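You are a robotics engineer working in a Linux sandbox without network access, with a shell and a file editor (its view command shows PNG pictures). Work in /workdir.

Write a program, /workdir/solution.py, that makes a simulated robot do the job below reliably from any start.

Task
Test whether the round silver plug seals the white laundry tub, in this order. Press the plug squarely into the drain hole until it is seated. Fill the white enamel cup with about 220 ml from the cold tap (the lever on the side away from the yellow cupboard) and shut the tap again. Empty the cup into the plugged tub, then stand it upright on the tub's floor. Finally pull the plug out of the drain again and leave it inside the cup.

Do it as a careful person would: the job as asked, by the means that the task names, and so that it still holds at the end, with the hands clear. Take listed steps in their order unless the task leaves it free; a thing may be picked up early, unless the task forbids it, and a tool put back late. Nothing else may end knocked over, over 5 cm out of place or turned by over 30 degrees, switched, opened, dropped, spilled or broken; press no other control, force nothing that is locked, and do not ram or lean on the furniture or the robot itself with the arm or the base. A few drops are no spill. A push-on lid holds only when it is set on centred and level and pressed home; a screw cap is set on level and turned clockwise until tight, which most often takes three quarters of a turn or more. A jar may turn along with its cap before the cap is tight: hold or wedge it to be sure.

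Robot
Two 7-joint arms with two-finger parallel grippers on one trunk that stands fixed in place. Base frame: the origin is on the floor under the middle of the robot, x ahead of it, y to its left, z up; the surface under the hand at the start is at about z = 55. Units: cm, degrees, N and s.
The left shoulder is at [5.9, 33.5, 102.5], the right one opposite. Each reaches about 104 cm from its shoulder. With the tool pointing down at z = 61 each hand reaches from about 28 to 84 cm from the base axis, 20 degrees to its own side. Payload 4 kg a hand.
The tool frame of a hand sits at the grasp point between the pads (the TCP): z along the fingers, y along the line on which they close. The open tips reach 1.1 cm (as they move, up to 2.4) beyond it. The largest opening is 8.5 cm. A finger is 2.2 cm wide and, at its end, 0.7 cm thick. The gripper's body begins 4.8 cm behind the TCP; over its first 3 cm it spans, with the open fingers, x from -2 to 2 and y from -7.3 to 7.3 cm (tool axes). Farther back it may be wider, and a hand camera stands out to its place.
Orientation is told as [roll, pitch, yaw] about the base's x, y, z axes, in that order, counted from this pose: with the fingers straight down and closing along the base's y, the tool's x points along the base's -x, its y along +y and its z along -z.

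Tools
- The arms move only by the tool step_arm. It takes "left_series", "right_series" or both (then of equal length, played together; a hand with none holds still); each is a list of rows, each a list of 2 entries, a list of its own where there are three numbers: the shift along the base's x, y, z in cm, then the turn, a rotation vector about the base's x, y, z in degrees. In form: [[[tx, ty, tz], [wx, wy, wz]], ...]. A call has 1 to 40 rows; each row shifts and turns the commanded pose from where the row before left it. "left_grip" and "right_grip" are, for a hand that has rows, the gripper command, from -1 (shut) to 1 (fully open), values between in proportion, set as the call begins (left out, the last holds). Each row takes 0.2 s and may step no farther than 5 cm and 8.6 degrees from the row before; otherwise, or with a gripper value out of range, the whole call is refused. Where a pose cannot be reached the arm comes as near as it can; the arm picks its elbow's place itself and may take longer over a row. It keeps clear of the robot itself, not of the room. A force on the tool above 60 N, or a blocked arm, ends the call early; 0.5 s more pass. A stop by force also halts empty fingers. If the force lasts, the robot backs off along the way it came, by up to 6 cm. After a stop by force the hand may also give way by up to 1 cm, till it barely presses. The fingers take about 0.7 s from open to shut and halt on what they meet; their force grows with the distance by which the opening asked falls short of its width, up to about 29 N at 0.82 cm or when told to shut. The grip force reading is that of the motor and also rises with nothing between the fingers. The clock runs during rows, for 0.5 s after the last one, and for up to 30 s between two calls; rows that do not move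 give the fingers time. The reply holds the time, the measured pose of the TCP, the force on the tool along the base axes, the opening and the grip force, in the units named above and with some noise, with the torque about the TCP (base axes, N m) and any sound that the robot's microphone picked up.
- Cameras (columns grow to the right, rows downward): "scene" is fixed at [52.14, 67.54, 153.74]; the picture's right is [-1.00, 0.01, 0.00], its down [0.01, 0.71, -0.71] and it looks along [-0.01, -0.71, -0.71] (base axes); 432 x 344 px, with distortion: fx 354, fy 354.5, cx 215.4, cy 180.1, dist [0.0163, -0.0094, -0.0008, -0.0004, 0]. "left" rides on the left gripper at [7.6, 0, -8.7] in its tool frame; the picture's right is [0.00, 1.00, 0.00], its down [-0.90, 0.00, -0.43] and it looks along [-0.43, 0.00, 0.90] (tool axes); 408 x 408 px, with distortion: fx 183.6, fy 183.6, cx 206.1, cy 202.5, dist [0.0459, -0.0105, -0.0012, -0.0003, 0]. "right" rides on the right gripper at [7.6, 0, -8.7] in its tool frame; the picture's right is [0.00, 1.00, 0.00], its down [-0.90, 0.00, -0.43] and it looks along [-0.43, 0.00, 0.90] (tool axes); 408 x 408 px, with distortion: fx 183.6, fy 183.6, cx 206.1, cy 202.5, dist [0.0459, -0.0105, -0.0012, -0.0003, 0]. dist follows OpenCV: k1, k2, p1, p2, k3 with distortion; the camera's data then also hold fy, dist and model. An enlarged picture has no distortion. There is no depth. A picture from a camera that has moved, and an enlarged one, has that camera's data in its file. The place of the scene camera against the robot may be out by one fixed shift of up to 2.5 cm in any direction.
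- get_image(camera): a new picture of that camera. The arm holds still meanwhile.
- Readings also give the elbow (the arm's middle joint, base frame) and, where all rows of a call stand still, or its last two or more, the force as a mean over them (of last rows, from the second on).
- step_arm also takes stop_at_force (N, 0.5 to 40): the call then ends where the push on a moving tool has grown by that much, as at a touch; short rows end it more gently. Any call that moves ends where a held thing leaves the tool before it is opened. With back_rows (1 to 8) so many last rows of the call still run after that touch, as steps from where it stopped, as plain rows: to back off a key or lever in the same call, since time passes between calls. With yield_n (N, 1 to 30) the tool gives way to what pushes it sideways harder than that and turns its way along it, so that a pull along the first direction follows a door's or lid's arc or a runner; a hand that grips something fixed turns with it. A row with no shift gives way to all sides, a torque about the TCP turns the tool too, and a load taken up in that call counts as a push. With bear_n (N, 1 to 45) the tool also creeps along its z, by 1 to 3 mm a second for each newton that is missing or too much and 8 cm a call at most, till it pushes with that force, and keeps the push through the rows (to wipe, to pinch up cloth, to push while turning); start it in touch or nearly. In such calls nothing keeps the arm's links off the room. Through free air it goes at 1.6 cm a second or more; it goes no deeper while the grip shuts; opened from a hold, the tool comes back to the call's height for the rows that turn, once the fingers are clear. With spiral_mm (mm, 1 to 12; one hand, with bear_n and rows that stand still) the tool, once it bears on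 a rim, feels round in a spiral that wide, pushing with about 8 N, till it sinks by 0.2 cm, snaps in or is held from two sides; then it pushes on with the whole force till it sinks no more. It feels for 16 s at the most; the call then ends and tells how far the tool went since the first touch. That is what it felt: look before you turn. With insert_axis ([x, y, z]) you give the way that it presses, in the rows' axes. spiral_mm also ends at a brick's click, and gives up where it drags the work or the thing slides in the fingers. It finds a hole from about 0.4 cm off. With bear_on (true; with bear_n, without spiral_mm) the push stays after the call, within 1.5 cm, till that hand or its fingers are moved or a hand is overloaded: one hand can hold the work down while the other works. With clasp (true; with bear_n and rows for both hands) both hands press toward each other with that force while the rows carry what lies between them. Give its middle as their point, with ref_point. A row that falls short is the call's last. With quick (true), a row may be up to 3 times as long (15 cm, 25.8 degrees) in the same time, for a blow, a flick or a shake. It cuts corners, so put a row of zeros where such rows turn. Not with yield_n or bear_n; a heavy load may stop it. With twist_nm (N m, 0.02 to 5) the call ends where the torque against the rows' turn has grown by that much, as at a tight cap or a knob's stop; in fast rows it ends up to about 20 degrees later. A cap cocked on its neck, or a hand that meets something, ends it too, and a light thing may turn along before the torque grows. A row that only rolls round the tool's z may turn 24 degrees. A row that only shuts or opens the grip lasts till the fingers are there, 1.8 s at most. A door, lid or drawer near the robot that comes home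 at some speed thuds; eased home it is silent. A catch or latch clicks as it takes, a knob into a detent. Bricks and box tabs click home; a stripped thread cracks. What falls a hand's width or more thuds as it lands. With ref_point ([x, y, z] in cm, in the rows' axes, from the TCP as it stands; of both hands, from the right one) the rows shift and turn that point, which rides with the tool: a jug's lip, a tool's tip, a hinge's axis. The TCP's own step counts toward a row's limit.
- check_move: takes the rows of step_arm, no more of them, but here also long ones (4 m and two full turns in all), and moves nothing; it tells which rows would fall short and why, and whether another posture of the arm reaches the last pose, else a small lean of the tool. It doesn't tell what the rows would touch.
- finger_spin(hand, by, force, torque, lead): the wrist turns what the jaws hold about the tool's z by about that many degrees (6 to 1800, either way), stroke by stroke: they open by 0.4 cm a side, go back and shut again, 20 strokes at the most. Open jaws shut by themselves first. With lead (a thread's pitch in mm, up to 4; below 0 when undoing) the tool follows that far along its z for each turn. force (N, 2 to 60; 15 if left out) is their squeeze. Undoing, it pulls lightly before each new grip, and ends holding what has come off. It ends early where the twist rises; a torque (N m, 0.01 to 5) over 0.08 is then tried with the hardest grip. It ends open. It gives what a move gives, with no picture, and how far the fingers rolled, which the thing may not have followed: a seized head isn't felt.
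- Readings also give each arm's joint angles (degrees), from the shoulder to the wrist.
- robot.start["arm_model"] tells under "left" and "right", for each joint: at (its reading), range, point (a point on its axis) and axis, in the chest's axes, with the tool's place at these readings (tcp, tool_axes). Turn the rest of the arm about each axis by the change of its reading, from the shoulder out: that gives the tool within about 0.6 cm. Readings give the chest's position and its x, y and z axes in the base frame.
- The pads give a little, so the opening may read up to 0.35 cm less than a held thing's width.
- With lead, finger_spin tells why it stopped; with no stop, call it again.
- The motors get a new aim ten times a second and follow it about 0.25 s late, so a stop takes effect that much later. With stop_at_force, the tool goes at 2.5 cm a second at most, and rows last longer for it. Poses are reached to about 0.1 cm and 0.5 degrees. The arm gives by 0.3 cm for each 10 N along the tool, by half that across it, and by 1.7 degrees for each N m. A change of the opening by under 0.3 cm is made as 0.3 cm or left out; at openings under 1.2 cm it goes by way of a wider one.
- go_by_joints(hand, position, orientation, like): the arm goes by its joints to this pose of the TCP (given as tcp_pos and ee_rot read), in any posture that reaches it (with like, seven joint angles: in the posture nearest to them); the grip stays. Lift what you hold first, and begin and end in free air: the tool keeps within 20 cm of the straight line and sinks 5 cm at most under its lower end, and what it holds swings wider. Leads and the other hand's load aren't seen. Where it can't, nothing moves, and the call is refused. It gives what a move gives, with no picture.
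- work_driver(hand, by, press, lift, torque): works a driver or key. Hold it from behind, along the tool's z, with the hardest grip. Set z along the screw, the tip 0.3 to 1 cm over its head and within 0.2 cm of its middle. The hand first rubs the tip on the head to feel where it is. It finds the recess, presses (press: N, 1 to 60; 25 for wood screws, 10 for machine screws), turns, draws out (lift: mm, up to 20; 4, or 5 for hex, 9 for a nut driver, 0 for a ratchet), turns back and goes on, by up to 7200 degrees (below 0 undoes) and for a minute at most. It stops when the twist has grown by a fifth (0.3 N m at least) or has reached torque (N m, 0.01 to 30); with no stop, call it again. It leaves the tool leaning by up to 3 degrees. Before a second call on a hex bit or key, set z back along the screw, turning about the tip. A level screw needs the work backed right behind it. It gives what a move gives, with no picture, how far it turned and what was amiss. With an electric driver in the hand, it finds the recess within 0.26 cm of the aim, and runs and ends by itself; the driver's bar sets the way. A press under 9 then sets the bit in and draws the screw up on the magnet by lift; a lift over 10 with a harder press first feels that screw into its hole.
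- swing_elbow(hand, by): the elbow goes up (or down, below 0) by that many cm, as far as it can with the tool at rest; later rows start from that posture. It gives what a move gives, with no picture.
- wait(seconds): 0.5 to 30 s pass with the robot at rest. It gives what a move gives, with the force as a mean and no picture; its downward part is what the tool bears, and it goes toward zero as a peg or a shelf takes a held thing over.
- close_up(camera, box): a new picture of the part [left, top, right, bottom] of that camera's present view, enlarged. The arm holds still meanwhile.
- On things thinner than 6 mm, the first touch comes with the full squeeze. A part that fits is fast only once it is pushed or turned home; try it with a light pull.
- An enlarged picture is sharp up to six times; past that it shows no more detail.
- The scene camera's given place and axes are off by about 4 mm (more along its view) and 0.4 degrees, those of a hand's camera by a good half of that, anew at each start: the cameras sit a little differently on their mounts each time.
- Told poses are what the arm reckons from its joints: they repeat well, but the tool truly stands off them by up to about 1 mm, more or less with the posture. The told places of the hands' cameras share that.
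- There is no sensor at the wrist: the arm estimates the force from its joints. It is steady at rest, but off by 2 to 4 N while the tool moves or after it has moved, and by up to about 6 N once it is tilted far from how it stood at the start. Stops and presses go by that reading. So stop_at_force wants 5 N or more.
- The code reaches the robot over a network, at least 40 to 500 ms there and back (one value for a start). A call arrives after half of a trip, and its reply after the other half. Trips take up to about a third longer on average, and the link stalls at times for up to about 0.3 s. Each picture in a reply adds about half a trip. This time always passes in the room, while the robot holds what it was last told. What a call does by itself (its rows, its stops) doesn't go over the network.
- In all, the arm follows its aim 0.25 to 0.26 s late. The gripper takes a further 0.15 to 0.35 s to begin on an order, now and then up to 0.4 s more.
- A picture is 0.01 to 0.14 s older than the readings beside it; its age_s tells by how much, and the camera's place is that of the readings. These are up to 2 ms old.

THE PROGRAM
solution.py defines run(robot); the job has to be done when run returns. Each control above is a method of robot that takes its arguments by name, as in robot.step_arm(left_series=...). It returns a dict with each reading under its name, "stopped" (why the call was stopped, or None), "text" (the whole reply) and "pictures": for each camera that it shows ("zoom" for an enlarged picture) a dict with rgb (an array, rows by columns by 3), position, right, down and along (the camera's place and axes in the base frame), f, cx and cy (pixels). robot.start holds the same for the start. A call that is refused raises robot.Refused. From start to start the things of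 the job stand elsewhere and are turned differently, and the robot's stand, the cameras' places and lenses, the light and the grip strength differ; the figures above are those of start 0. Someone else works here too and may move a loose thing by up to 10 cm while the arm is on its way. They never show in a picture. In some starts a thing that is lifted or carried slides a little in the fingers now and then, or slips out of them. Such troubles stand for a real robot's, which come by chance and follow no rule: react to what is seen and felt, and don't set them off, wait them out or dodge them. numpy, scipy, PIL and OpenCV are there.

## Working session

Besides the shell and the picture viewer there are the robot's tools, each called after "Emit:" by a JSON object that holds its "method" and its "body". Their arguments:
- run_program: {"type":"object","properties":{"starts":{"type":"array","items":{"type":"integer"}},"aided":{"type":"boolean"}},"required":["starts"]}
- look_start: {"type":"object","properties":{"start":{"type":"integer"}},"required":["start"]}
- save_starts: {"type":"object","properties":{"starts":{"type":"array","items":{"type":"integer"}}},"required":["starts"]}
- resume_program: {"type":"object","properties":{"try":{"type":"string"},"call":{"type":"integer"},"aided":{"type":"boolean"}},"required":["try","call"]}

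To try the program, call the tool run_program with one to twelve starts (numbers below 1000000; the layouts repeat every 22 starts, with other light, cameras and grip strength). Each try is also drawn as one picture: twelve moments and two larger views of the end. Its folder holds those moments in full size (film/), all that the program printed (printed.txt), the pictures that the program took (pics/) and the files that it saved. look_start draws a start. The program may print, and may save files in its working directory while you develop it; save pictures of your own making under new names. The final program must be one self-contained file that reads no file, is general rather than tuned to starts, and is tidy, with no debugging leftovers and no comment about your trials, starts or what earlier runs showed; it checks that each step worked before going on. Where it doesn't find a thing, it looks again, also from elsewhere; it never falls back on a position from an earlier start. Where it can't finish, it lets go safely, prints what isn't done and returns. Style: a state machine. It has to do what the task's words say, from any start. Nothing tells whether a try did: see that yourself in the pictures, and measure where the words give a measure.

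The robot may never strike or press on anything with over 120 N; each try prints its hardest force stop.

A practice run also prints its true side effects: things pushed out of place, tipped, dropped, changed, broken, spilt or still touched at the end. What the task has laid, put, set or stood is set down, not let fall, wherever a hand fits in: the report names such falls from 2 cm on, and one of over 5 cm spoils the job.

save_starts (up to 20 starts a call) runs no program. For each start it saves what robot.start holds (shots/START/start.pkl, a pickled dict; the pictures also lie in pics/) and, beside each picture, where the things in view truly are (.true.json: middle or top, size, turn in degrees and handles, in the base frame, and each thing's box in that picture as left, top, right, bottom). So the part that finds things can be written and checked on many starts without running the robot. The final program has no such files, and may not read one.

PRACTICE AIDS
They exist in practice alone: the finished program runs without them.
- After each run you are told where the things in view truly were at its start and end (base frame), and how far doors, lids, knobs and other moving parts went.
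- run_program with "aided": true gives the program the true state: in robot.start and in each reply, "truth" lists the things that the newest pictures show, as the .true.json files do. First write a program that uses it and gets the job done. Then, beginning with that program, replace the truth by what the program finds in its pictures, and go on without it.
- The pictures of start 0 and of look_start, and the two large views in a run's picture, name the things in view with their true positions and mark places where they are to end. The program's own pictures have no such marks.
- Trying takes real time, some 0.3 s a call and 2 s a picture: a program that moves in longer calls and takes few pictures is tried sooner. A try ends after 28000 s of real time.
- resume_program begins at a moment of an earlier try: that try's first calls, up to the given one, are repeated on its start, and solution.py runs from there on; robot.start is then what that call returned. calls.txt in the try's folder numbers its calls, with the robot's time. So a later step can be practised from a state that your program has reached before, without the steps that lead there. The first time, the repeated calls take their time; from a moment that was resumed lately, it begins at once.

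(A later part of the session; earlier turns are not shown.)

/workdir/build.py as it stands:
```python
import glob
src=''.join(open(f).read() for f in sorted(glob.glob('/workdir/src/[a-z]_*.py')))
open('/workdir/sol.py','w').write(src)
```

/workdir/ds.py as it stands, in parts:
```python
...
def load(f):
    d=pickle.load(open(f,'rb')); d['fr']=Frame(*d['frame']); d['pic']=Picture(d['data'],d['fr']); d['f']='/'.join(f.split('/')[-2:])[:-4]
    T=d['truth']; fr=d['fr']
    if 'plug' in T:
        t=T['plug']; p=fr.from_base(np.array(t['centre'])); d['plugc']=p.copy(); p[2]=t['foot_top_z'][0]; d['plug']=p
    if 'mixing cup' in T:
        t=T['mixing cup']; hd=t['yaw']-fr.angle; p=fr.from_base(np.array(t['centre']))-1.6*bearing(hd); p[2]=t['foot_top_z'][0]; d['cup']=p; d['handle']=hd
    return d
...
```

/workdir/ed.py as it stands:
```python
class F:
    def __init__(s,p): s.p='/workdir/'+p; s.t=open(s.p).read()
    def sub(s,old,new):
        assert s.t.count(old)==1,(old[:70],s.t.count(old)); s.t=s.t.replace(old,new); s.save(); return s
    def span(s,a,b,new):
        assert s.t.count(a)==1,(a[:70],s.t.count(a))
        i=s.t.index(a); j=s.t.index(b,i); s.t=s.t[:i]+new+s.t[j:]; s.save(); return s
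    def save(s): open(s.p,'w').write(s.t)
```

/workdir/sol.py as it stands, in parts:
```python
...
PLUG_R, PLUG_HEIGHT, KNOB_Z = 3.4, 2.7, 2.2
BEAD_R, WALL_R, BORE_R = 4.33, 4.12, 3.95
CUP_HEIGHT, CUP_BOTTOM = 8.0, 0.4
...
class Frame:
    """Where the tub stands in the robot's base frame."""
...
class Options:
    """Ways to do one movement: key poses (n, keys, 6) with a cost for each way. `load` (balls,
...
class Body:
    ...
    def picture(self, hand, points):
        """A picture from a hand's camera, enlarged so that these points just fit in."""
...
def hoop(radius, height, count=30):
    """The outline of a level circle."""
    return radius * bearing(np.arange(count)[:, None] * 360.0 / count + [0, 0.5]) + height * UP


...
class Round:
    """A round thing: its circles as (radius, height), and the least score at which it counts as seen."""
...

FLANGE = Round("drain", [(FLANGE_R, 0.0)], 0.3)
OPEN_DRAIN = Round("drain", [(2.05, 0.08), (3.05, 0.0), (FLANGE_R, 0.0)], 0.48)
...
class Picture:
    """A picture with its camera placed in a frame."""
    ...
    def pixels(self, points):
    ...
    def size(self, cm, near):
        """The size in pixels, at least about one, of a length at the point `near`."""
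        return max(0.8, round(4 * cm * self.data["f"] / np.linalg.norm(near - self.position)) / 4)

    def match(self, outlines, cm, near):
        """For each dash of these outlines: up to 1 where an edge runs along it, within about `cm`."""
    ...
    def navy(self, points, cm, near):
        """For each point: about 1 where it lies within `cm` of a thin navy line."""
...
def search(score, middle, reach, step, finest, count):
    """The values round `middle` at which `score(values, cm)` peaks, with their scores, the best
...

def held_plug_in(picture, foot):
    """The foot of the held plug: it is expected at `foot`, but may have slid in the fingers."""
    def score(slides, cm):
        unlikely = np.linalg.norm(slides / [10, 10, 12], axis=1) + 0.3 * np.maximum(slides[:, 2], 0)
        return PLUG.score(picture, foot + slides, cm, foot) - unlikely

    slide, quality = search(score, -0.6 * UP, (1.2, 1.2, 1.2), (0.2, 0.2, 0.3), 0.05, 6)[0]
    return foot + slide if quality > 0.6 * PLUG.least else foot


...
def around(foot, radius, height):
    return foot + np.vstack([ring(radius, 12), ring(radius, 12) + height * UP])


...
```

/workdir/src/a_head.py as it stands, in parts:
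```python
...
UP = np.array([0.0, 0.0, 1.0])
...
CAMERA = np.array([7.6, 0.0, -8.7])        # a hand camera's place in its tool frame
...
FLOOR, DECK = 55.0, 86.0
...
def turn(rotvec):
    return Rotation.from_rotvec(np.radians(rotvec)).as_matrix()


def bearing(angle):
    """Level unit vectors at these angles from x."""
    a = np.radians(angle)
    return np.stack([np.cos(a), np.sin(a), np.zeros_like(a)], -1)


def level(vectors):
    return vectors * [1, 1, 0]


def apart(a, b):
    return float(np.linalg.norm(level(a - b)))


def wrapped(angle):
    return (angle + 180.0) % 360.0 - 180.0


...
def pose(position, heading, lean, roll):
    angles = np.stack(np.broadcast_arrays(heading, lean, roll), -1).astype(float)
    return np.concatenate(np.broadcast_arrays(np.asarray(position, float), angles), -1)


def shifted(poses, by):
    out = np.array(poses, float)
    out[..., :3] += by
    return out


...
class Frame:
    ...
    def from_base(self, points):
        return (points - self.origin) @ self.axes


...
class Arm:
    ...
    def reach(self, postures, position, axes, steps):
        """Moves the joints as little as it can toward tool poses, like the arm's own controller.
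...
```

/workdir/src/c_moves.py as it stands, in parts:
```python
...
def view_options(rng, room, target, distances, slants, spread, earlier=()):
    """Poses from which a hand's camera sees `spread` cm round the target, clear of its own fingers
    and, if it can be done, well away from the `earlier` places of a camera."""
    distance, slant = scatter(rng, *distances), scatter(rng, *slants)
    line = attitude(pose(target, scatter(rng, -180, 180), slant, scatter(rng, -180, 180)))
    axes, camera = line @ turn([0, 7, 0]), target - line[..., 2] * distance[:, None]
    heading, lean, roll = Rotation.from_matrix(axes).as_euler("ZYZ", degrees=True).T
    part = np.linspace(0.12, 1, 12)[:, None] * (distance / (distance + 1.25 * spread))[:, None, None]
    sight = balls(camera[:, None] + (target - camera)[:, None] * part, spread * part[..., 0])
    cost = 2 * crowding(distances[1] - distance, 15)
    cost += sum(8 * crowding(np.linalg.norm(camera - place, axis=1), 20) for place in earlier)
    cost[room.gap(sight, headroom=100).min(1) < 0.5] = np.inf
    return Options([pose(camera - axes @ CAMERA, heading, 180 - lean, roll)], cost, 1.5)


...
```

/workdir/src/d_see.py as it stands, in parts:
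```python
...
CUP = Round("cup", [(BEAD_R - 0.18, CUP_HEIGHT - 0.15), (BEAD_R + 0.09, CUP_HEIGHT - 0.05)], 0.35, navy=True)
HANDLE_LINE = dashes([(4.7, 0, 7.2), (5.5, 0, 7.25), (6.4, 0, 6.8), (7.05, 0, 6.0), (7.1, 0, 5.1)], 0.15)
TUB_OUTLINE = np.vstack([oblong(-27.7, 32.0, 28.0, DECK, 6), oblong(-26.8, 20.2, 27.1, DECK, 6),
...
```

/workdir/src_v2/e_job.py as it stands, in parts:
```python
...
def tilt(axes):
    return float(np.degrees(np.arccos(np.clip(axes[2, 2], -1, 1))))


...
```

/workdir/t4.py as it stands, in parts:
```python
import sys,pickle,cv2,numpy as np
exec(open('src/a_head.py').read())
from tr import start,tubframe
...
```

```bash
cd /workdir; grep -H "^DROP" runs/030*/log.txt | sed 's/runs.030_start//; s/.log.txt:DROP//; s/array//; s/np.float64//' | cut -c1-150; grep -B12 -A2 "SETBACK.*row 31" runs/030_start135/log.txt | cut -c1-140
```

```text
124 move_plug from [17.16 15.04 88.76] now (([13.66, 13.14, 55.  ]), (-107.78403840000001), 0, 49) n 49 w 0.0
124 move_cup from [-4.5  -2.39 59.62] now (([-0.99, -1.74, 57.1 ]), (-63.78403840000001), 5, 109) n 109 w 0.77
124 empty_cup from [ 3.83 11.28 64.93] now (([-2.66, 17.3 , 55.  ]), (6.215961599999993), 0, 184) n 184 w 0.0
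124 stow_plug from [-0.55  6.73 64.43] now (([-1.1 ,  8.49, 55.  ]), (-144.78403840000001), 0, 210) n 210 w 0.0
125 move_plug from [21.84 16.74 88.74] now (([10.35,  0.16, 56.7 ]), (39.0681216), 139, 49) n 49 w 0.0
126 move_plug from [15.76 11.87 88.69] now (([12.79,  9.95, 55.  ]), (-190.281024), 0, 48) n 48 w 0.0
126 move_cup from [-12.03 -17.63  59.5 ] now (([-12.18, -16.49,  55.  ]), (19.718975999999998), 0, 108) n 108 w 0.0
126 empty_cup from [ 9.24  0.11 59.47] now (([  6.83, -10.21,  55.  ]), (84.718976), 0, 187) n 187 w 0.0
126 stow_plug from [ 0.06  0.01 61.04] now (([ 1.21, -0.53, 55.  ]), (-222.281024), 0, 236) n 236 w 0.0
127 move_plug from [21.1  18.05 88.8 ] now (([ 3.48, 13.76, 55.  ]), (62.4310016), 0, 36) n 36 w 0.0
127 move_cup from [ 3.92 -9.01 59.6 ] now (([ 4.1 , -9.91, 55.  ]), (27.431001600000002), 0, 97) n 97 w 0.0
127 empty_cup from [ 7.39  5.18 60.85] now (([11.83,  3.16, 55.  ]), (6.431001600000002), 0, 176) n 176 w 0.0
127 stow_plug from [ 0.15 -0.1  64.45] now (([ 0.04,  1.7 , 55.  ]), (60.4310016), 0, 231) n 231 w 0.0
128 move_plug from [16.72 10.16 88.51] now (([14.24,  8.25, 55.  ]), (-137.1590144), 0, 36) n 36 w 0.0
128 move_cup from [ 0.43  8.49 58.89] now (([ 0.86,  7.97, 55.  ]), (-80.1590144), 0, 88) n 88 w 0.0
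128 empty_cup from [ 8.    8.99 65.29] now (([ 9.47, 19.17, 58.5 ]), (12.8409856), 88, 179) n 179 w 0.0
129 move_plug from [24.02 17.65 88.67] now (([23.15, 16.49, 86.  ]), (-90.25379840000001), 0, 33) n 33 w 0.0
129 move_cup from [-12.01 -10.3   59.12] now (([-10.32,  -9.58,  55.  ]), (-70.25379840000001), 0, 93) n 93 w 0.0
129 empty_cup from [ 6.06 10.18 64.91] now (([-1.47, 19.66, 55.  ]), (-54.25379840000001), 0, 173) n 173 w 0.0
129 stow_plug from [-0.13 -0.2  61.87] now (([ 0.66, -0.31, 55.  ]), (-108.25379840000001), 0, 221) n 221 w 0.0
130 move_plug from [16.21 11.61 88.91] now (([ 8.8 , 10.01, 56.7 ]), (-131.899776), 140, 37) n 37 w 0.0
131 move_plug from [17.76 15.43 88.8 ] now (([13.52,  9.43, 56.7 ]), (-259.0303616), 138, 44) n 44 w 0.0
132 move_plug from [22.56 12.86 88.57] now (([21.06, 12.64, 86.  ]), (-150.0), 0, 50) n 50 w 0.0
132 empty_cup from [ 9.16  0.04 59.3 ] now (([14.5,  5. , 55. ]), (-77.0), 0, 221) n 221 w 0.0
132 stow_plug from [ 4.56 -6.24 64.39] now (([-3.34, -0.46, 56.7 ]), (-34.0), 138, 266) n 266 w 0.0
133 move_plug from [14.7  15.58 88.63] now (([11.52, 13.93, 55.  ]), (-148.9216256), 0, 32) n 32 w 0.0
133 move_cup from [ 7.66 -6.92 59.15] now (([ 8.02, -8.17, 55.  ]), (72.0783744), 0, 94) n 94 w 0.0
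133 empty_cup from [ 8.26  3.41 62.93] now (([ 3.35,  9.09, 55.  ]), (46.0783744), 0, 250) n 250 w 0.0
133 stow_plug from [-1.56  2.66 64.44] now (([-2.96,  4.23, 55.  ]), (-221.9216256), 0, 299) n 299 w 0.0
134 move_cup from [ 4.3   5.87 58.56] now (([ 3.92,  4.72, 55.  ]), (5.047999999999995), 0, 36) n 36 w 0.0
134 move_plug from [16.19 15.   88.7 ] now (([11.87, 12.08, 56.7 ]), (-211.952), 140, 73) n 73 w 0.0
135 move_plug from [22.16 19.   88.24] now (([21.45, 19.3 , 86.  ]), (-150.8320384), 0, 33) n 33 w 0.0
135 move_cup from [ 9.81  1.49 59.39] now (([ 9.11,  0.69, 55.  ]), (-55.8320384), 0, 90) n 90 w 0.0
135 empty_cup from [ 6.93 -3.64 60.41] now (([13.01, -1.22, 55.  ]), (-89.8320384), 0, 155) n 155 w 0.0
  spot open #165 [ 0.12  0.34 55.  ] q 0.21 no err [-0.09  0.5   0.  ] tilt 0 
  spot drain #165 [ 0.62 -0.17 55.  ] q 0.60 OK err [ 0.41 -0.01  0.  ] tilt 0 
STATE empty_cup t358 #165 ('plug', array([-0.09, -0.06, 55.  ]), 0) ('cup', array([13.01, -1.22, 55.  ]), 0)
   #166 t364 l [-8.55  3.43 80.17] F [-0.7  0.3 -0.2] w 3.01   
  engage empty_cup left #168 cpu 4.9 key [ 15.06   2.31  67.34 -37.17  43.74 180.  ] q [ 36.  63.  18.  94.  43. -28. -44.]
  spot cup #169 [13.03 -1.18 55.  ] q 0.73 OK err [0.01 0.05 0.  ] tilt 0 
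   #170 t375 l [14.64  2.13 62.73] F [-1.9  0.6 -1.6] w 3.01 {'stop_at_force': 10}  
   #171 t377 l [14.6   2.12 62.83] F [-1.2  0.6 -1.9] w 1.02   
   #172 t379 l [14.59  2.11 67.45] F [-1.6  1.  -2. ] w 0.35   
   #173 t385 l [ 0.43 -9.05 83.54] F [-1.   1.  -4.6] w 0.32   
   #174 t393 l [ 0.28 -9.07 83.54] F [-1.3  0.6 -1.9] w 0.32   
   #175 t400 l [ 0.35 -9.06 83.56] F [-2.   0.6 -0.3] w 0.0  stopped in row 31 (left hand): the held thing left the tool; the commanded pose
SETBACK empty_cup the left hand did not get through: stopped in row 31 (left hand): the held thing left the tool; the commanded pose is now 
STATE recover t400 #175 ('plug', array([-0.09, -0.06, 55.  ]), 0) ('cup', array([ -5.66, -10.08,  60.6 ]), 89)
   #176 t402 l [ 0.34 -9.08 83.56] F [-2.1  0.5 -0.6] w 3.01   
```

```bash
cd /workdir && python3 - <<'E'
import glob,pickle,cv2,numpy as np
from sol import *
rows=[]
for s,name in ((125,'plug'),(130,'plug'),(131,'plug'),(132,'plug'),(134,'plug'),(128,'cup'),(135,'cup')):
    ims=[]
    for f in sorted(glob.glob('runs/030_start%d/*_seek%s.pkl'%(s,name)))[::-1]:
        d=pickle.load(open(f,'rb')); t=d['truth']['plug' if name=='plug' else 'mixing cup']
        if t['n']!=d['n'] or t['tilt']<20 or d['guess'][2]>60: continue
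        p=Picture(d['data'],Frame()); u=p.pixels(np.array(t['centre'])); h=p.size(6 if name=='plug' else 9,np.array(t['centre']))
        ims.append(cv2.resize(cv2.getRectSubPix(np.ascontiguousarray(d['data']['rgb'][:,:,::-1]),(int(2*h),)*2,tuple(map(float,u))),(200,200),interpolation=cv2.INTER_CUBIC))
        if len(ims)==1: print(s,t)
    rows.append(np.hstack((ims+[np.zeros((200,200,3),np.uint8)]*6)[:6]))
cv2.imwrite('v/a.png',np.vstack(rows))
E
```

```text
125 {'name': 'plug', 'centre': [71.6, 1.6, 56.7], 'size': [6.8, 6.8, 2.7], 'yaw': 86.0, 'tilt': 139, 'foot_top_z': [52.9, 60.5], 'handles': [[71.4, 2.2, 56.0]], 'n': 181}
130 {'name': 'plug', 'centre': [65.0, 5.0, 56.7], 'size': [6.8, 6.8, 2.7], 'yaw': -132.0, 'tilt': 140, 'foot_top_z': [52.6, 60.8], 'handles': [[64.5, 5.1, 56.0]], 'n': 161}
131 {'name': 'plug', 'centre': [45.8, 54.6, 56.7], 'size': [6.8, 6.8, 2.7], 'yaw': -169.0, 'tilt': 138, 'foot_top_z': [52.9, 60.5], 'handles': [[45.8, 54.0, 56.0]], 'n': 161}
132 {'name': 'plug', 'centre': [48.0, -0.9, 56.7], 'size': [6.8, 6.8, 2.7], 'yaw': -34.0, 'tilt': 138, 'foot_top_z': [52.9, 60.5], 'handles': [[47.8, -1.5, 56.0]], 'n': 400}
134 {'name': 'plug', 'centre': [64.4, 18.0, 56.7], 'size': [6.8, 6.8, 2.7], 'yaw': -167.0, 'tilt': 140, 'foot_top_z': [53.5, 59.9], 'handles': [[64.3, 18.6, 56.0]], 'n': 182}
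128 {'name': 'mixing cup', 'centre': [70.6, 19.6, 58.5], 'size': [11.8, 8.6, 8.0], 'yaw': 13.0, 'tilt': 88, 'foot_top_z': [51.6, 65.3], 'handles': [[75.1, 21.8, 55.6]], 'n': 363}
135 {'name': 'mixing cup', 'centre': [46.2, -6.0, 58.5], 'size': [11.8, 8.6, 8.0], 'yaw': 103.0, 'tilt': 88, 'foot_top_z': [51.6, 65.3], 'handles': [[44.1, -1.5, 55.6]], 'n': 358}
```

View /workdir/v/a.png

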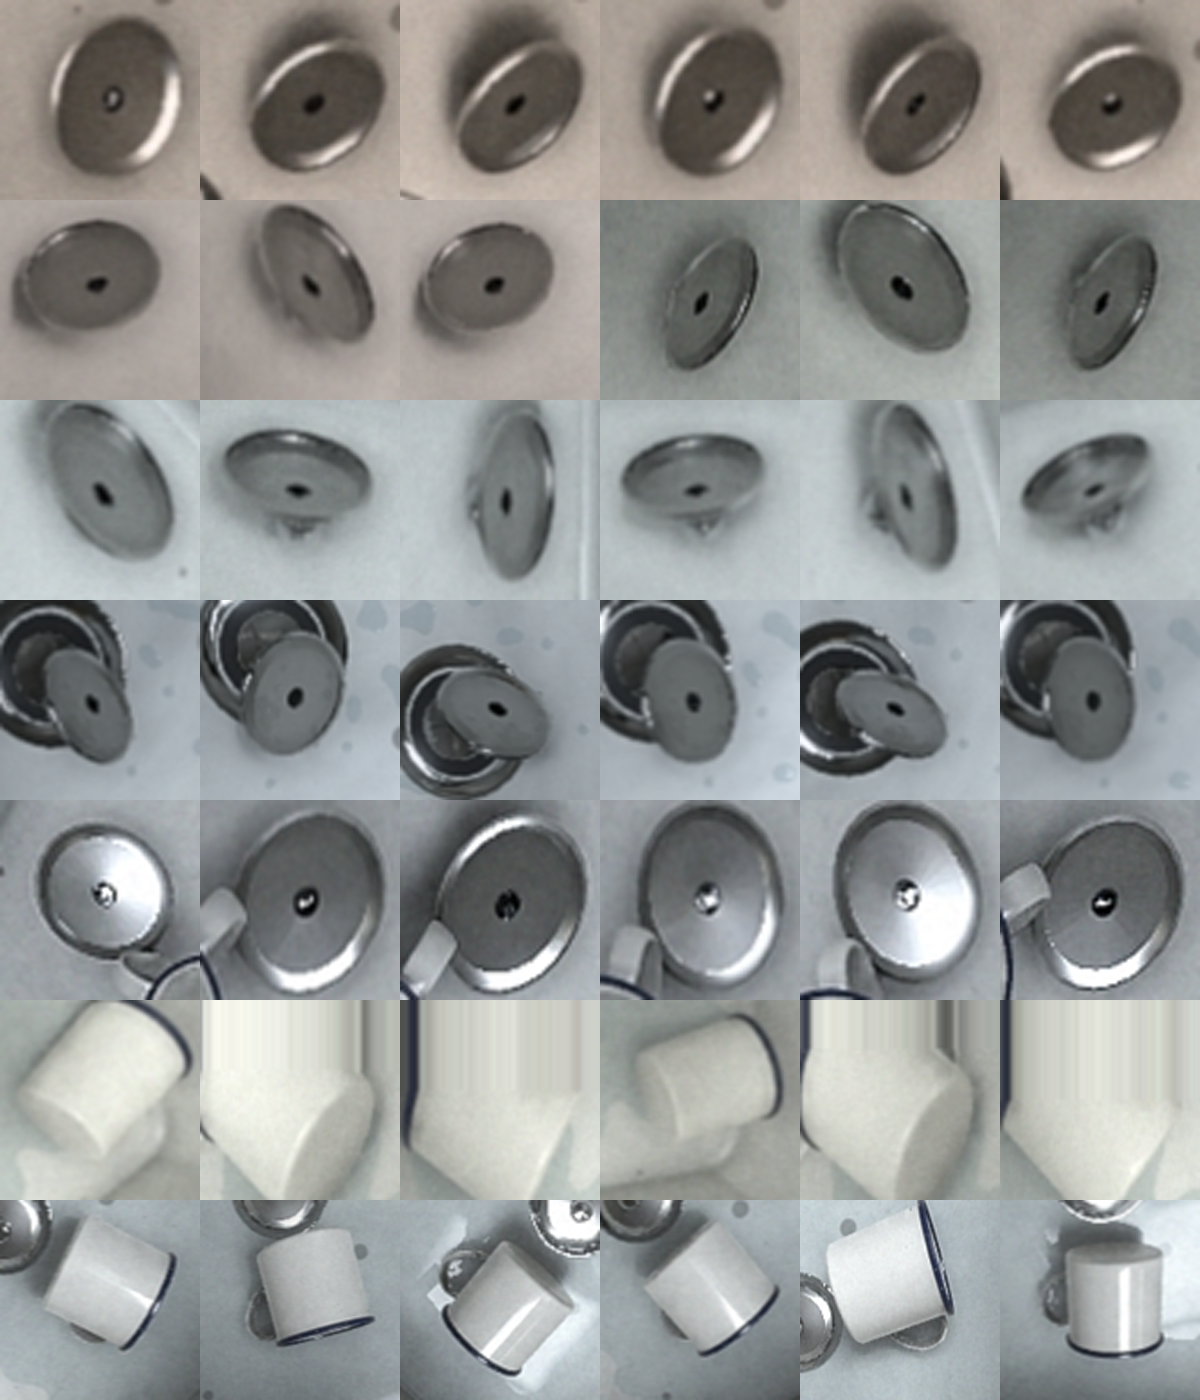

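```bash
cd /workdir && cp -r src src_v3 && python3 - <<'E'
from ed import F
F('src/a_head.py').sub('''def shifted(poses, by):''','''def pose_of(position, axes):
    heading, lean, roll = Rotation.from_matrix(axes).as_euler("ZYZ", degrees=True).T
    return pose(position, heading, 180 - lean, roll)


def shifted(poses, by):''')
F('src/c_moves.py').sub('''    heading, lean, roll = Rotation.from_matrix(axes).as_euler("ZYZ", degrees=True).T
''','').sub("Options([pose(camera - axes @ CAMERA, heading, 180 - lean, roll)], cost, 1.5)","Options([pose_of(camera - axes @ CAMERA, axes)], cost, 1.5)")
F('src/d_see.py').sub('''FLANGE = Round(''','''class Fallen(Round):
    """A round thing that has tipped over and rests with its axis at `tilt` from upright. It lies at
    (x, y, heading): the middle of its first circle, which touches the floor, and where its top points."""

    def __init__(self, name, circles, least, tilt, navy=False):
        super().__init__(name, circles, least, navy)
        self.circles, self.tilt = np.array(circles), tilt

    def frames(self, lies, tilt):
        """Its foot and its axes at each of these lies, with this tilt."""
        radius, height = self.circles[0]
        axes = turn(lies[..., 2:] * UP) @ turn([0, tilt, 0])
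        return level(lies) + (FLOOR + radius * np.sin(np.radians(tilt))) * UP - height * axes[..., 2], axes

    def score(self, picture, lies, cm, near):
        """How well it shows at each of these lies; an end that faces away shows only its near half."""
        feet, axes = self.frames(lies, self.tilt)
        outlines = feet[:, None, None, None] + self.outline @ np.swapaxes(axes, 1, 2)[:, None, None]
        eye = np.einsum("ni,nij->nj", picture.position - feet, axes)[:, None, None]
        points, (radius, height) = self.outline[:, :, 0], self.circles.T[..., None]
        shown = (eye[..., 2] - height) * (height - 1) > 0
        shown = shown | ((level(eye) * points).sum(-1) > radius ** 2) | (not self.navy)
        found = picture.match(outlines, cm, near)
        if self.navy:
            found[:, 0] = (found[:, 0] + picture.navy(outlines[:, 0, :, 0], cm, near)) / 2
        return ((found * shown).sum(2) / (shown.sum(2) + 1)).mean(1)


FLANGE = Round(''')
F('src/d_see.py').sub('''def held_plug_in(''','''def lying(picture, thing, guess, reach):
    """The lie within `reach` (x, y, heading) of the guess at which a fallen thing shows best, and its score."""
    def score(lies, cm):
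        return thing.score(picture, lies, cm, level(guess) + FLOOR * UP)

    step = 0.3 if reach[0] < 4 else 0.8
    return search(score, guess, reach, (step, step, 18 * step), 0.05, 12)[0]


def held_plug_in(''')
E
python3 build.py; cat > f1.py <<'E'
import glob,pickle,sys,time
from sol import *
np.set_printoptions(precision=2,suppress=True)
def samples(name,pat='030',kinds=('seek',)):
    for f in sorted(sum([glob.glob('runs/%s_start*/*_%s%s.pkl'%(pat,k,name)) for k in kinds],[])):
        d=pickle.load(open(f,'rb')); t=d['truth'].get('plug' if name=='plug' else 'mixing cup')
        if d['guess'][2]>60 or not t: continue
        fr=Frame(*d['frame']); c=fr.from_base(np.array(t['centre'])); hd=fr.from_base(np.array(t['handles'][0]))-c
        yield f[5:],d,fr,t,c,hd
if __name__=='__main__':
    P=Fallen('plug',[(3.4,0.2)],0.3,139)
    R=np.arange(0.2,3.8,0.025);Z=np.arange(-0.6,1.2,0.05); M=[]
    for f,d,fr,t,c,hd in samples('plug',kinds=('seek','spot')):
        if t['tilt']<100 or t['n']!=d['n']: continue
        p=Picture(d['data'],fr); h=np.degrees(np.arctan2(hd[1],hd[0])); g=np.r_[(c-0.75*bearing(h))[:2],h]
        u=p.pixels(around(c,4,0))
        if u.min()<0 or u.max()>408: continue
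        l,q=lying(p,P,g,(0.9,0.9,20))
        if q<0.5: continue
        ft,ax=P.frames(l,139); M.append(p.match(np.array([[hoop(r,z,60) for r in R] for z in Z])@ax.T+ft,0.03,c).mean(-1))
    S=np.mean(M,0); print(len(M)); Pk=(S>=ndimage.maximum_filter(S,7))&(S>0.1)
    for i,j in zip(*np.nonzero(Pk)): print('r %.2f z %.2f s %.2f'%(R[j],Z[i],S[i,j]))
    P=Fallen('cup',[(4.33,7.9)],0.3,88,True)
    R=np.arange(3.2,4.8,0.025);Z=np.arange(-0.6,1.2,0.05); M=[]
    for f,d,fr,t,c,hd in samples('cup',kinds=('seek',)):
        if t['tilt']<60 or t['n']!=d['n']: continue
        p=Picture(d['data'],fr); l,q=lying(p,P,np.r_[c[:2],0],(7,7,180)); print(f,c,hd,l,round(q,2))
E
python3 f1.py | head -34
```

```text
92
r 3.40 z 0.20 s 0.60
r 2.85 z 0.80 s 0.26
r 0.50 z 0.85 s 0.40
r 2.97 z 0.90 s 0.27
030_start128/184_seekcup.pkl [ 9.47 19.17 58.5 ] [ 4.51  2.19 -2.9 ] [  4.89  26.96 -13.25] 0.37
030_start128/190_seekcup.pkl [ 9.47 19.17 58.5 ] [ 4.51  2.19 -2.9 ] [ 7.82 22.53 97.02] 0.7
030_start128/202_seekcup.pkl [ 9.47 19.17 58.5 ] [ 4.51  2.19 -2.9 ] [  3.65  19.26 161.43] 0.36
030_start128/208_seekcup.pkl [ 9.47 19.17 58.5 ] [ 4.51  2.19 -2.9 ] [  7.01  22.84 101.52] 0.84
030_start128/214_seekcup.pkl [ 9.47 19.17 58.5 ] [ 4.51  2.19 -2.9 ] [  6.67  14.47 101.82] 0.28
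030_start128/218_seekcup.pkl [ 9.47 19.17 58.5 ] [ 4.51  2.19 -2.9 ] [  3.4   18.24 173.78] 0.27
030_start128/223_seekcup.pkl [ 9.47 19.17 58.5 ] [ 4.51  2.19 -2.9 ] [  6.82  22.68 102.22] 0.75
030_start128/229_seekcup.pkl [ 9.47 19.17 58.5 ] [ 4.51  2.19 -2.9 ] [ 7.87 22.04 94.48] 0.45
030_start128/235_seekcup.pkl [ 9.47 19.17 58.5 ] [ 4.51  2.19 -2.9 ] [  7.42  22.24 104.32] 0.83
030_start128/241_seekcup.pkl [ 9.47 19.17 58.5 ] [ 4.51  2.19 -2.9 ] [  7.04  22.91 101.99] 0.91
030_start128/246_seekcup.pkl [ 9.47 19.17 58.5 ] [ 4.51  2.19 -2.9 ] [  8.03  14.78 102.55] 0.31
030_start128/251_seekcup.pkl [ 9.47 19.17 58.5 ] [ 4.51  2.19 -2.9 ] [  7.56  22.4  101.08] 0.9
030_start128/257_seekcup.pkl [ 9.47 19.17 58.5 ] [ 4.51  2.19 -2.9 ] [  2.5   19.99 138.44] 0.48
030_start128/266_seekcup.pkl [ 9.47 19.17 58.5 ] [ 4.51  2.19 -2.9 ] [  7.22  22.78 101.31] 0.81
030_start128/275_seekcup.pkl [ 9.47 19.17 58.5 ] [ 4.51  2.19 -2.9 ] [  3.79  19.43 160.71] 0.38
030_start128/281_seekcup.pkl [ 9.47 19.17 58.5 ] [ 4.51  2.19 -2.9 ] [  7.15  22.95 102.  ] 0.91
030_start128/289_seekcup.pkl [ 9.47 19.17 58.5 ] [ 4.51  2.19 -2.9 ] [  7.04  22.36 102.67] 0.8
030_start128/298_seekcup.pkl [ 9.47 19.17 58.5 ] [ 4.51  2.19 -2.9 ] [ 7.67 22.35 99.34] 0.89
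030_start128/304_seekcup.pkl [ 9.47 19.17 58.5 ] [ 4.51  2.19 -2.9 ] [  1.8   19.41 139.8 ] 0.48
030_start128/312_seekcup.pkl [ 9.47 19.17 58.5 ] [ 4.51  2.19 -2.9 ] [  7.42  22.82 100.64] 0.8
030_start128/321_seekcup.pkl [ 9.47 19.17 58.5 ] [ 4.51  2.19 -2.9 ] [ 4.12 18.15 12.19] 0.3
030_start128/327_seekcup.pkl [ 9.47 19.17 58.5 ] [ 4.51  2.19 -2.9 ] [  6.97  22.78 101.92] 0.84
030_start128/333_seekcup.pkl [ 9.47 19.17 58.5 ] [ 4.51  2.19 -2.9 ] [ 10.44  15.15 101.82] 0.26
030_start128/339_seekcup.pkl [ 9.47 19.17 58.5 ] [ 4.51  2.19 -2.9 ] [  4.25  20.26 149.82] 0.42
030_start128/345_seekcup.pkl [ 9.47 19.17 58.5 ] [ 4.51  2.19 -2.9 ] [ 7.07 22.78 99.89] 0.69
030_start128/351_seekcup.pkl [ 9.47 19.17 58.5 ] [ 4.51  2.19 -2.9 ] [  2.3   19.75 134.55] 0.37
030_start128/357_seekcup.pkl [ 9.47 19.17 58.5 ] [ 4.51  2.19 -2.9 ] [  3.67  19.31 160.84] 0.39
030_start128/363_seekcup.pkl [ 9.47 19.17 58.5 ] [ 4.51  2.19 -2.9 ] [  7.13  22.96 101.41] 0.91
030_start135/185_seekcup.pkl [-9.89 -1.19 58.5 ] [-2.11  4.49 -2.9 ] [ -13.15   -3.   -168.06] 0.79
```

```bash
cd /workdir && python3 - <<'E'
from ed import F
F('src/d_see.py').sub('''HANDLE_LINE =''','''FALLEN_PLUG = Fallen("plug", [(PLUG_R, 0.2), (2.9, 0.85), (0.5, 0.85)], 0.3, tilt=139)
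FALLEN_CUP = Fallen("cup", [(BEAD_R, CUP_HEIGHT - 0.1), (4.0, 0.15)], 0.3, tilt=88, navy=True)
HANDLE_LINE =''')
E
python3 build.py; cat > f2.py <<'E'
from f1 import *
name=sys.argv[1]; P=FALLEN_PLUG if name=='plug' else FALLEN_CUP
res={}
for f,d,fr,t,c,hd in samples(name):
    if t['tilt']<60: continue
    p=Picture(d['data'],fr); t0=time.process_time(); l,q=lying(p,P,np.array([-3.,0,0]),(19,22,180))
    if name=='plug': h=np.degrees(np.arctan2(hd[1],hd[0])); g=c-0.75*bearing(h)
    else: h=102 if '128' in f else -168; g=c+3.9*bearing(h)-level(hd)*0.3
    ok=apart(l,g)<1.8 and abs(wrapped(l[2]-h))<25
    res.setdefault(f[:12],[]).append('%.2f%s'%(q,'' if ok else 'X' if t['n']==d['n'] else 'x'))
for k,v in res.items(): print(k,*v)
print('cpu',time.process_time()-t0)
neg=[]
for f,d,fr,t,c,hd in list(samples('cup','029'))+list(samples('plug','029'))+list(samples('plug','022')):
    p=Picture(d['data'],fr); neg.append(lying(p,P,np.array([-3.,0,0]),(19,22,180))[1])
print('neg',np.sort(neg))
E
(python3 f2.py plug > v/f2p.txt 2>&1 &) ; python3 f2.py cup; sleep 20; cat v/f2p.txt
```

```text
030_start128 0.29X 0.58 0.34 0.56 0.32X 0.31 0.44X 0.49 0.57 0.60 0.34X 0.59 0.37 0.63 0.33 0.59 0.70 0.59 0.39 0.61 0.29X 0.52 0.33X 0.34 0.46 0.43 0.34 0.60
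030_start135 0.54 0.79 0.65 0.67 0.63 0.71 0.70 0.67 0.71 0.62 0.65 0.73 0.61 0.62 0.77 0.64 0.61 0.80 0.65 0.56 0.75 0.55 0.66 0.71 0.68 0.67 0.70 0.68
cpu 1.5855409199999997
neg [0.3  0.31 0.32 0.34 0.34 0.34 0.35 0.38 0.39 0.39 0.39 0.4  0.41 0.41
 0.42 0.43 0.45 0.45 0.5 ]
```

```bash
cd /workdir && sleep 15; cat v/f2p.txt; pgrep -f f2.py
```

```text
030_start125 0.45 0.56 0.49 0.51 0.42 0.53 0.43 0.55 0.41X 0.53 0.53 0.48
030_start130 0.59 0.50 0.47 0.58 0.50 0.57 0.56 0.52 0.45 0.51
030_start131 0.40X 0.47 0.43X 0.42 0.39X 0.45 0.45 0.46 0.46 0.49
030_start132 0.51 0.58 0.52 0.46 0.56 0.44 0.51 0.48 0.49 0.48 0.56 0.44
030_start134 0.46 0.51 0.45 0.53 0.47X 0.47 0.46X 0.54 0.47 0.47
cpu 2.143742254000003
neg [0.35 0.35 0.35 0.36 0.36 0.37 0.38 0.38 0.39 0.39 0.4  0.4  0.42 0.42
 0.43 0.43 0.45 0.45 0.48]
```

```bash
cd /workdir && ls && wc -l src/*.py src_v3/*.py && cat solution.py && cat build.py && cat ed.py && diff -r src src_v3 | head -200
```

```text
__pycache__
aided.py
build.py
d1.txt
d2.txt
dev.py
drop.py
dry.py
ds.py
e1.py
e10.py
e11.py
e12.py
e2.py
e3.py
e4.py
e5.py
e6.py
e7.py
e8.py
e9.py
ed.py
f1.py
f2.py
grid.py
kin.py
last.py
lib0.py
m1.py
m2.py
m3.py
m4.py
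mg.py
mont.py
ortho.py
pics
pl.py
pz.py
rep.py
runs
shots
sol.py
solution.py
solution_025.py
src
src_v1
src_v2
src_v3
start0
t1.py
t10.py
t2.py
t3.py
t4.py
t5.py
t6.py
t7.py
t8.py
t9.py
tab.py
tr.py
v
vk.py
vp.py
w1.py
w2.py
w3.py
   303 src/a_head.py
   311 src/b_plan.py
   173 src/c_moves.py
   244 src/d_see.py
   521 src/e_job.py
   298 src_v3/a_head.py
   311 src_v3/b_plan.py
   174 src_v3/c_moves.py
   205 src_v3/d_see.py
   521 src_v3/e_job.py
  3061 total
import sys; sys.path.insert(0,'/workdir')
from drop import run
import glob
src=''.join(open(f).read() for f in sorted(glob.glob('/workdir/src/[a-z]_*.py')))
open('/workdir/sol.py','w').write(src)
class F:
    def __init__(s,p): s.p='/workdir/'+p; s.t=open(s.p).read()
    def sub(s,old,new):
        assert s.t.count(old)==1,(old[:70],s.t.count(old)); s.t=s.t.replace(old,new); s.save(); return s
    def span(s,a,b,new):
        assert s.t.count(a)==1,(a[:70],s.t.count(a))
        i=s.t.index(a); j=s.t.index(b,i); s.t=s.t[:i]+new+s.t[j:]; s.save(); return s
    def save(s): open(s.p,'w').write(s.t)
diff -r src/a_head.py src_v3/a_head.py
90,94d89
< def pose_of(position, axes):
<     heading, lean, roll = Rotation.from_matrix(axes).as_euler("ZYZ", degrees=True).T
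<     return pose(position, heading, 180 - lean, roll)
< 
< 
diff -r src/c_moves.py src_v3/c_moves.py
29a30
>     heading, lean, roll = Rotation.from_matrix(axes).as_euler("ZYZ", degrees=True).T
35c36
<     return Options([pose_of(camera - axes @ CAMERA, axes)], cost, 1.5)
---
>     return Options([pose(camera - axes @ CAMERA, heading, 180 - lean, roll)], cost, 1.5)
diff -r src/d_see.py src_v3/d_see.py
40,67d39
< class Fallen(Round):
<     """A round thing that has tipped over and rests with its axis at `tilt` from upright. It lies at
<     (x, y, heading): the middle of its first circle, which touches the floor, and where its top points."""
< 
<     def __init__(self, name, circles, least, tilt, navy=False):
<         super().__init__(name, circles, least, navy)
<         self.circles, self.tilt = np.array(circles), tilt
< 
<     def frames(self, lies, tilt):
<         """Its foot and its axes at each of these lies, with this tilt."""
<         radius, height = self.circles[0]
<         axes = turn(lies[..., 2:] * UP) @ turn([0, tilt, 0])
<         return level(lies) + (FLOOR + radius * np.sin(np.radians(tilt))) * UP - height * axes[..., 2], axes
< 
<     def score(self, picture, lies, cm, near):
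<         """How well it shows at each of these lies; an end that faces away shows only its near half."""
<         feet, axes = self.frames(lies, self.tilt)
<         outlines = feet[:, None, None, None] + self.outline @ np.swapaxes(axes, 1, 2)[:, None, None]
<         eye = np.einsum("ni,nij->nj", picture.position - feet, axes)[:, None, None]
<         points, (radius, height) = self.outline[:, :, 0], self.circles.T[..., None]
<         shown = (eye[..., 2] - height) * (height - 1) > 0
<         shown = shown | ((level(eye) * points).sum(-1) > radius ** 2) | (not self.navy)
<         found = picture.match(outlines, cm, near)
<         if self.navy:
<             found[:, 0] = (found[:, 0] + picture.navy(outlines[:, 0, :, 0], cm, near)) / 2
<         return ((found * shown).sum(2) / (shown.sum(2) + 1)).mean(1)
< 
< 
72,73d43
< FALLEN_PLUG = Fallen("plug", [(PLUG_R, 0.2), (2.9, 0.85), (0.5, 0.85)], 0.3, tilt=139)
< FALLEN_CUP = Fallen("cup", [(BEAD_R, CUP_HEIGHT - 0.1), (4.0, 0.15)], 0.3, tilt=88, navy=True)
197,205d166
< 
< 
< def lying(picture, thing, guess, reach):
<     """The lie within `reach` (x, y, heading) of the guess at which a fallen thing shows best, and its score."""
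<     def score(lies, cm):
<         return thing.score(picture, lies, cm, level(guess) + FLOOR * UP)
< 
<     step = 0.3 if reach[0] < 4 else 0.8
<     return search(score, guess, reach, (step, step, 18 * step), 0.05, 12)[0]
```

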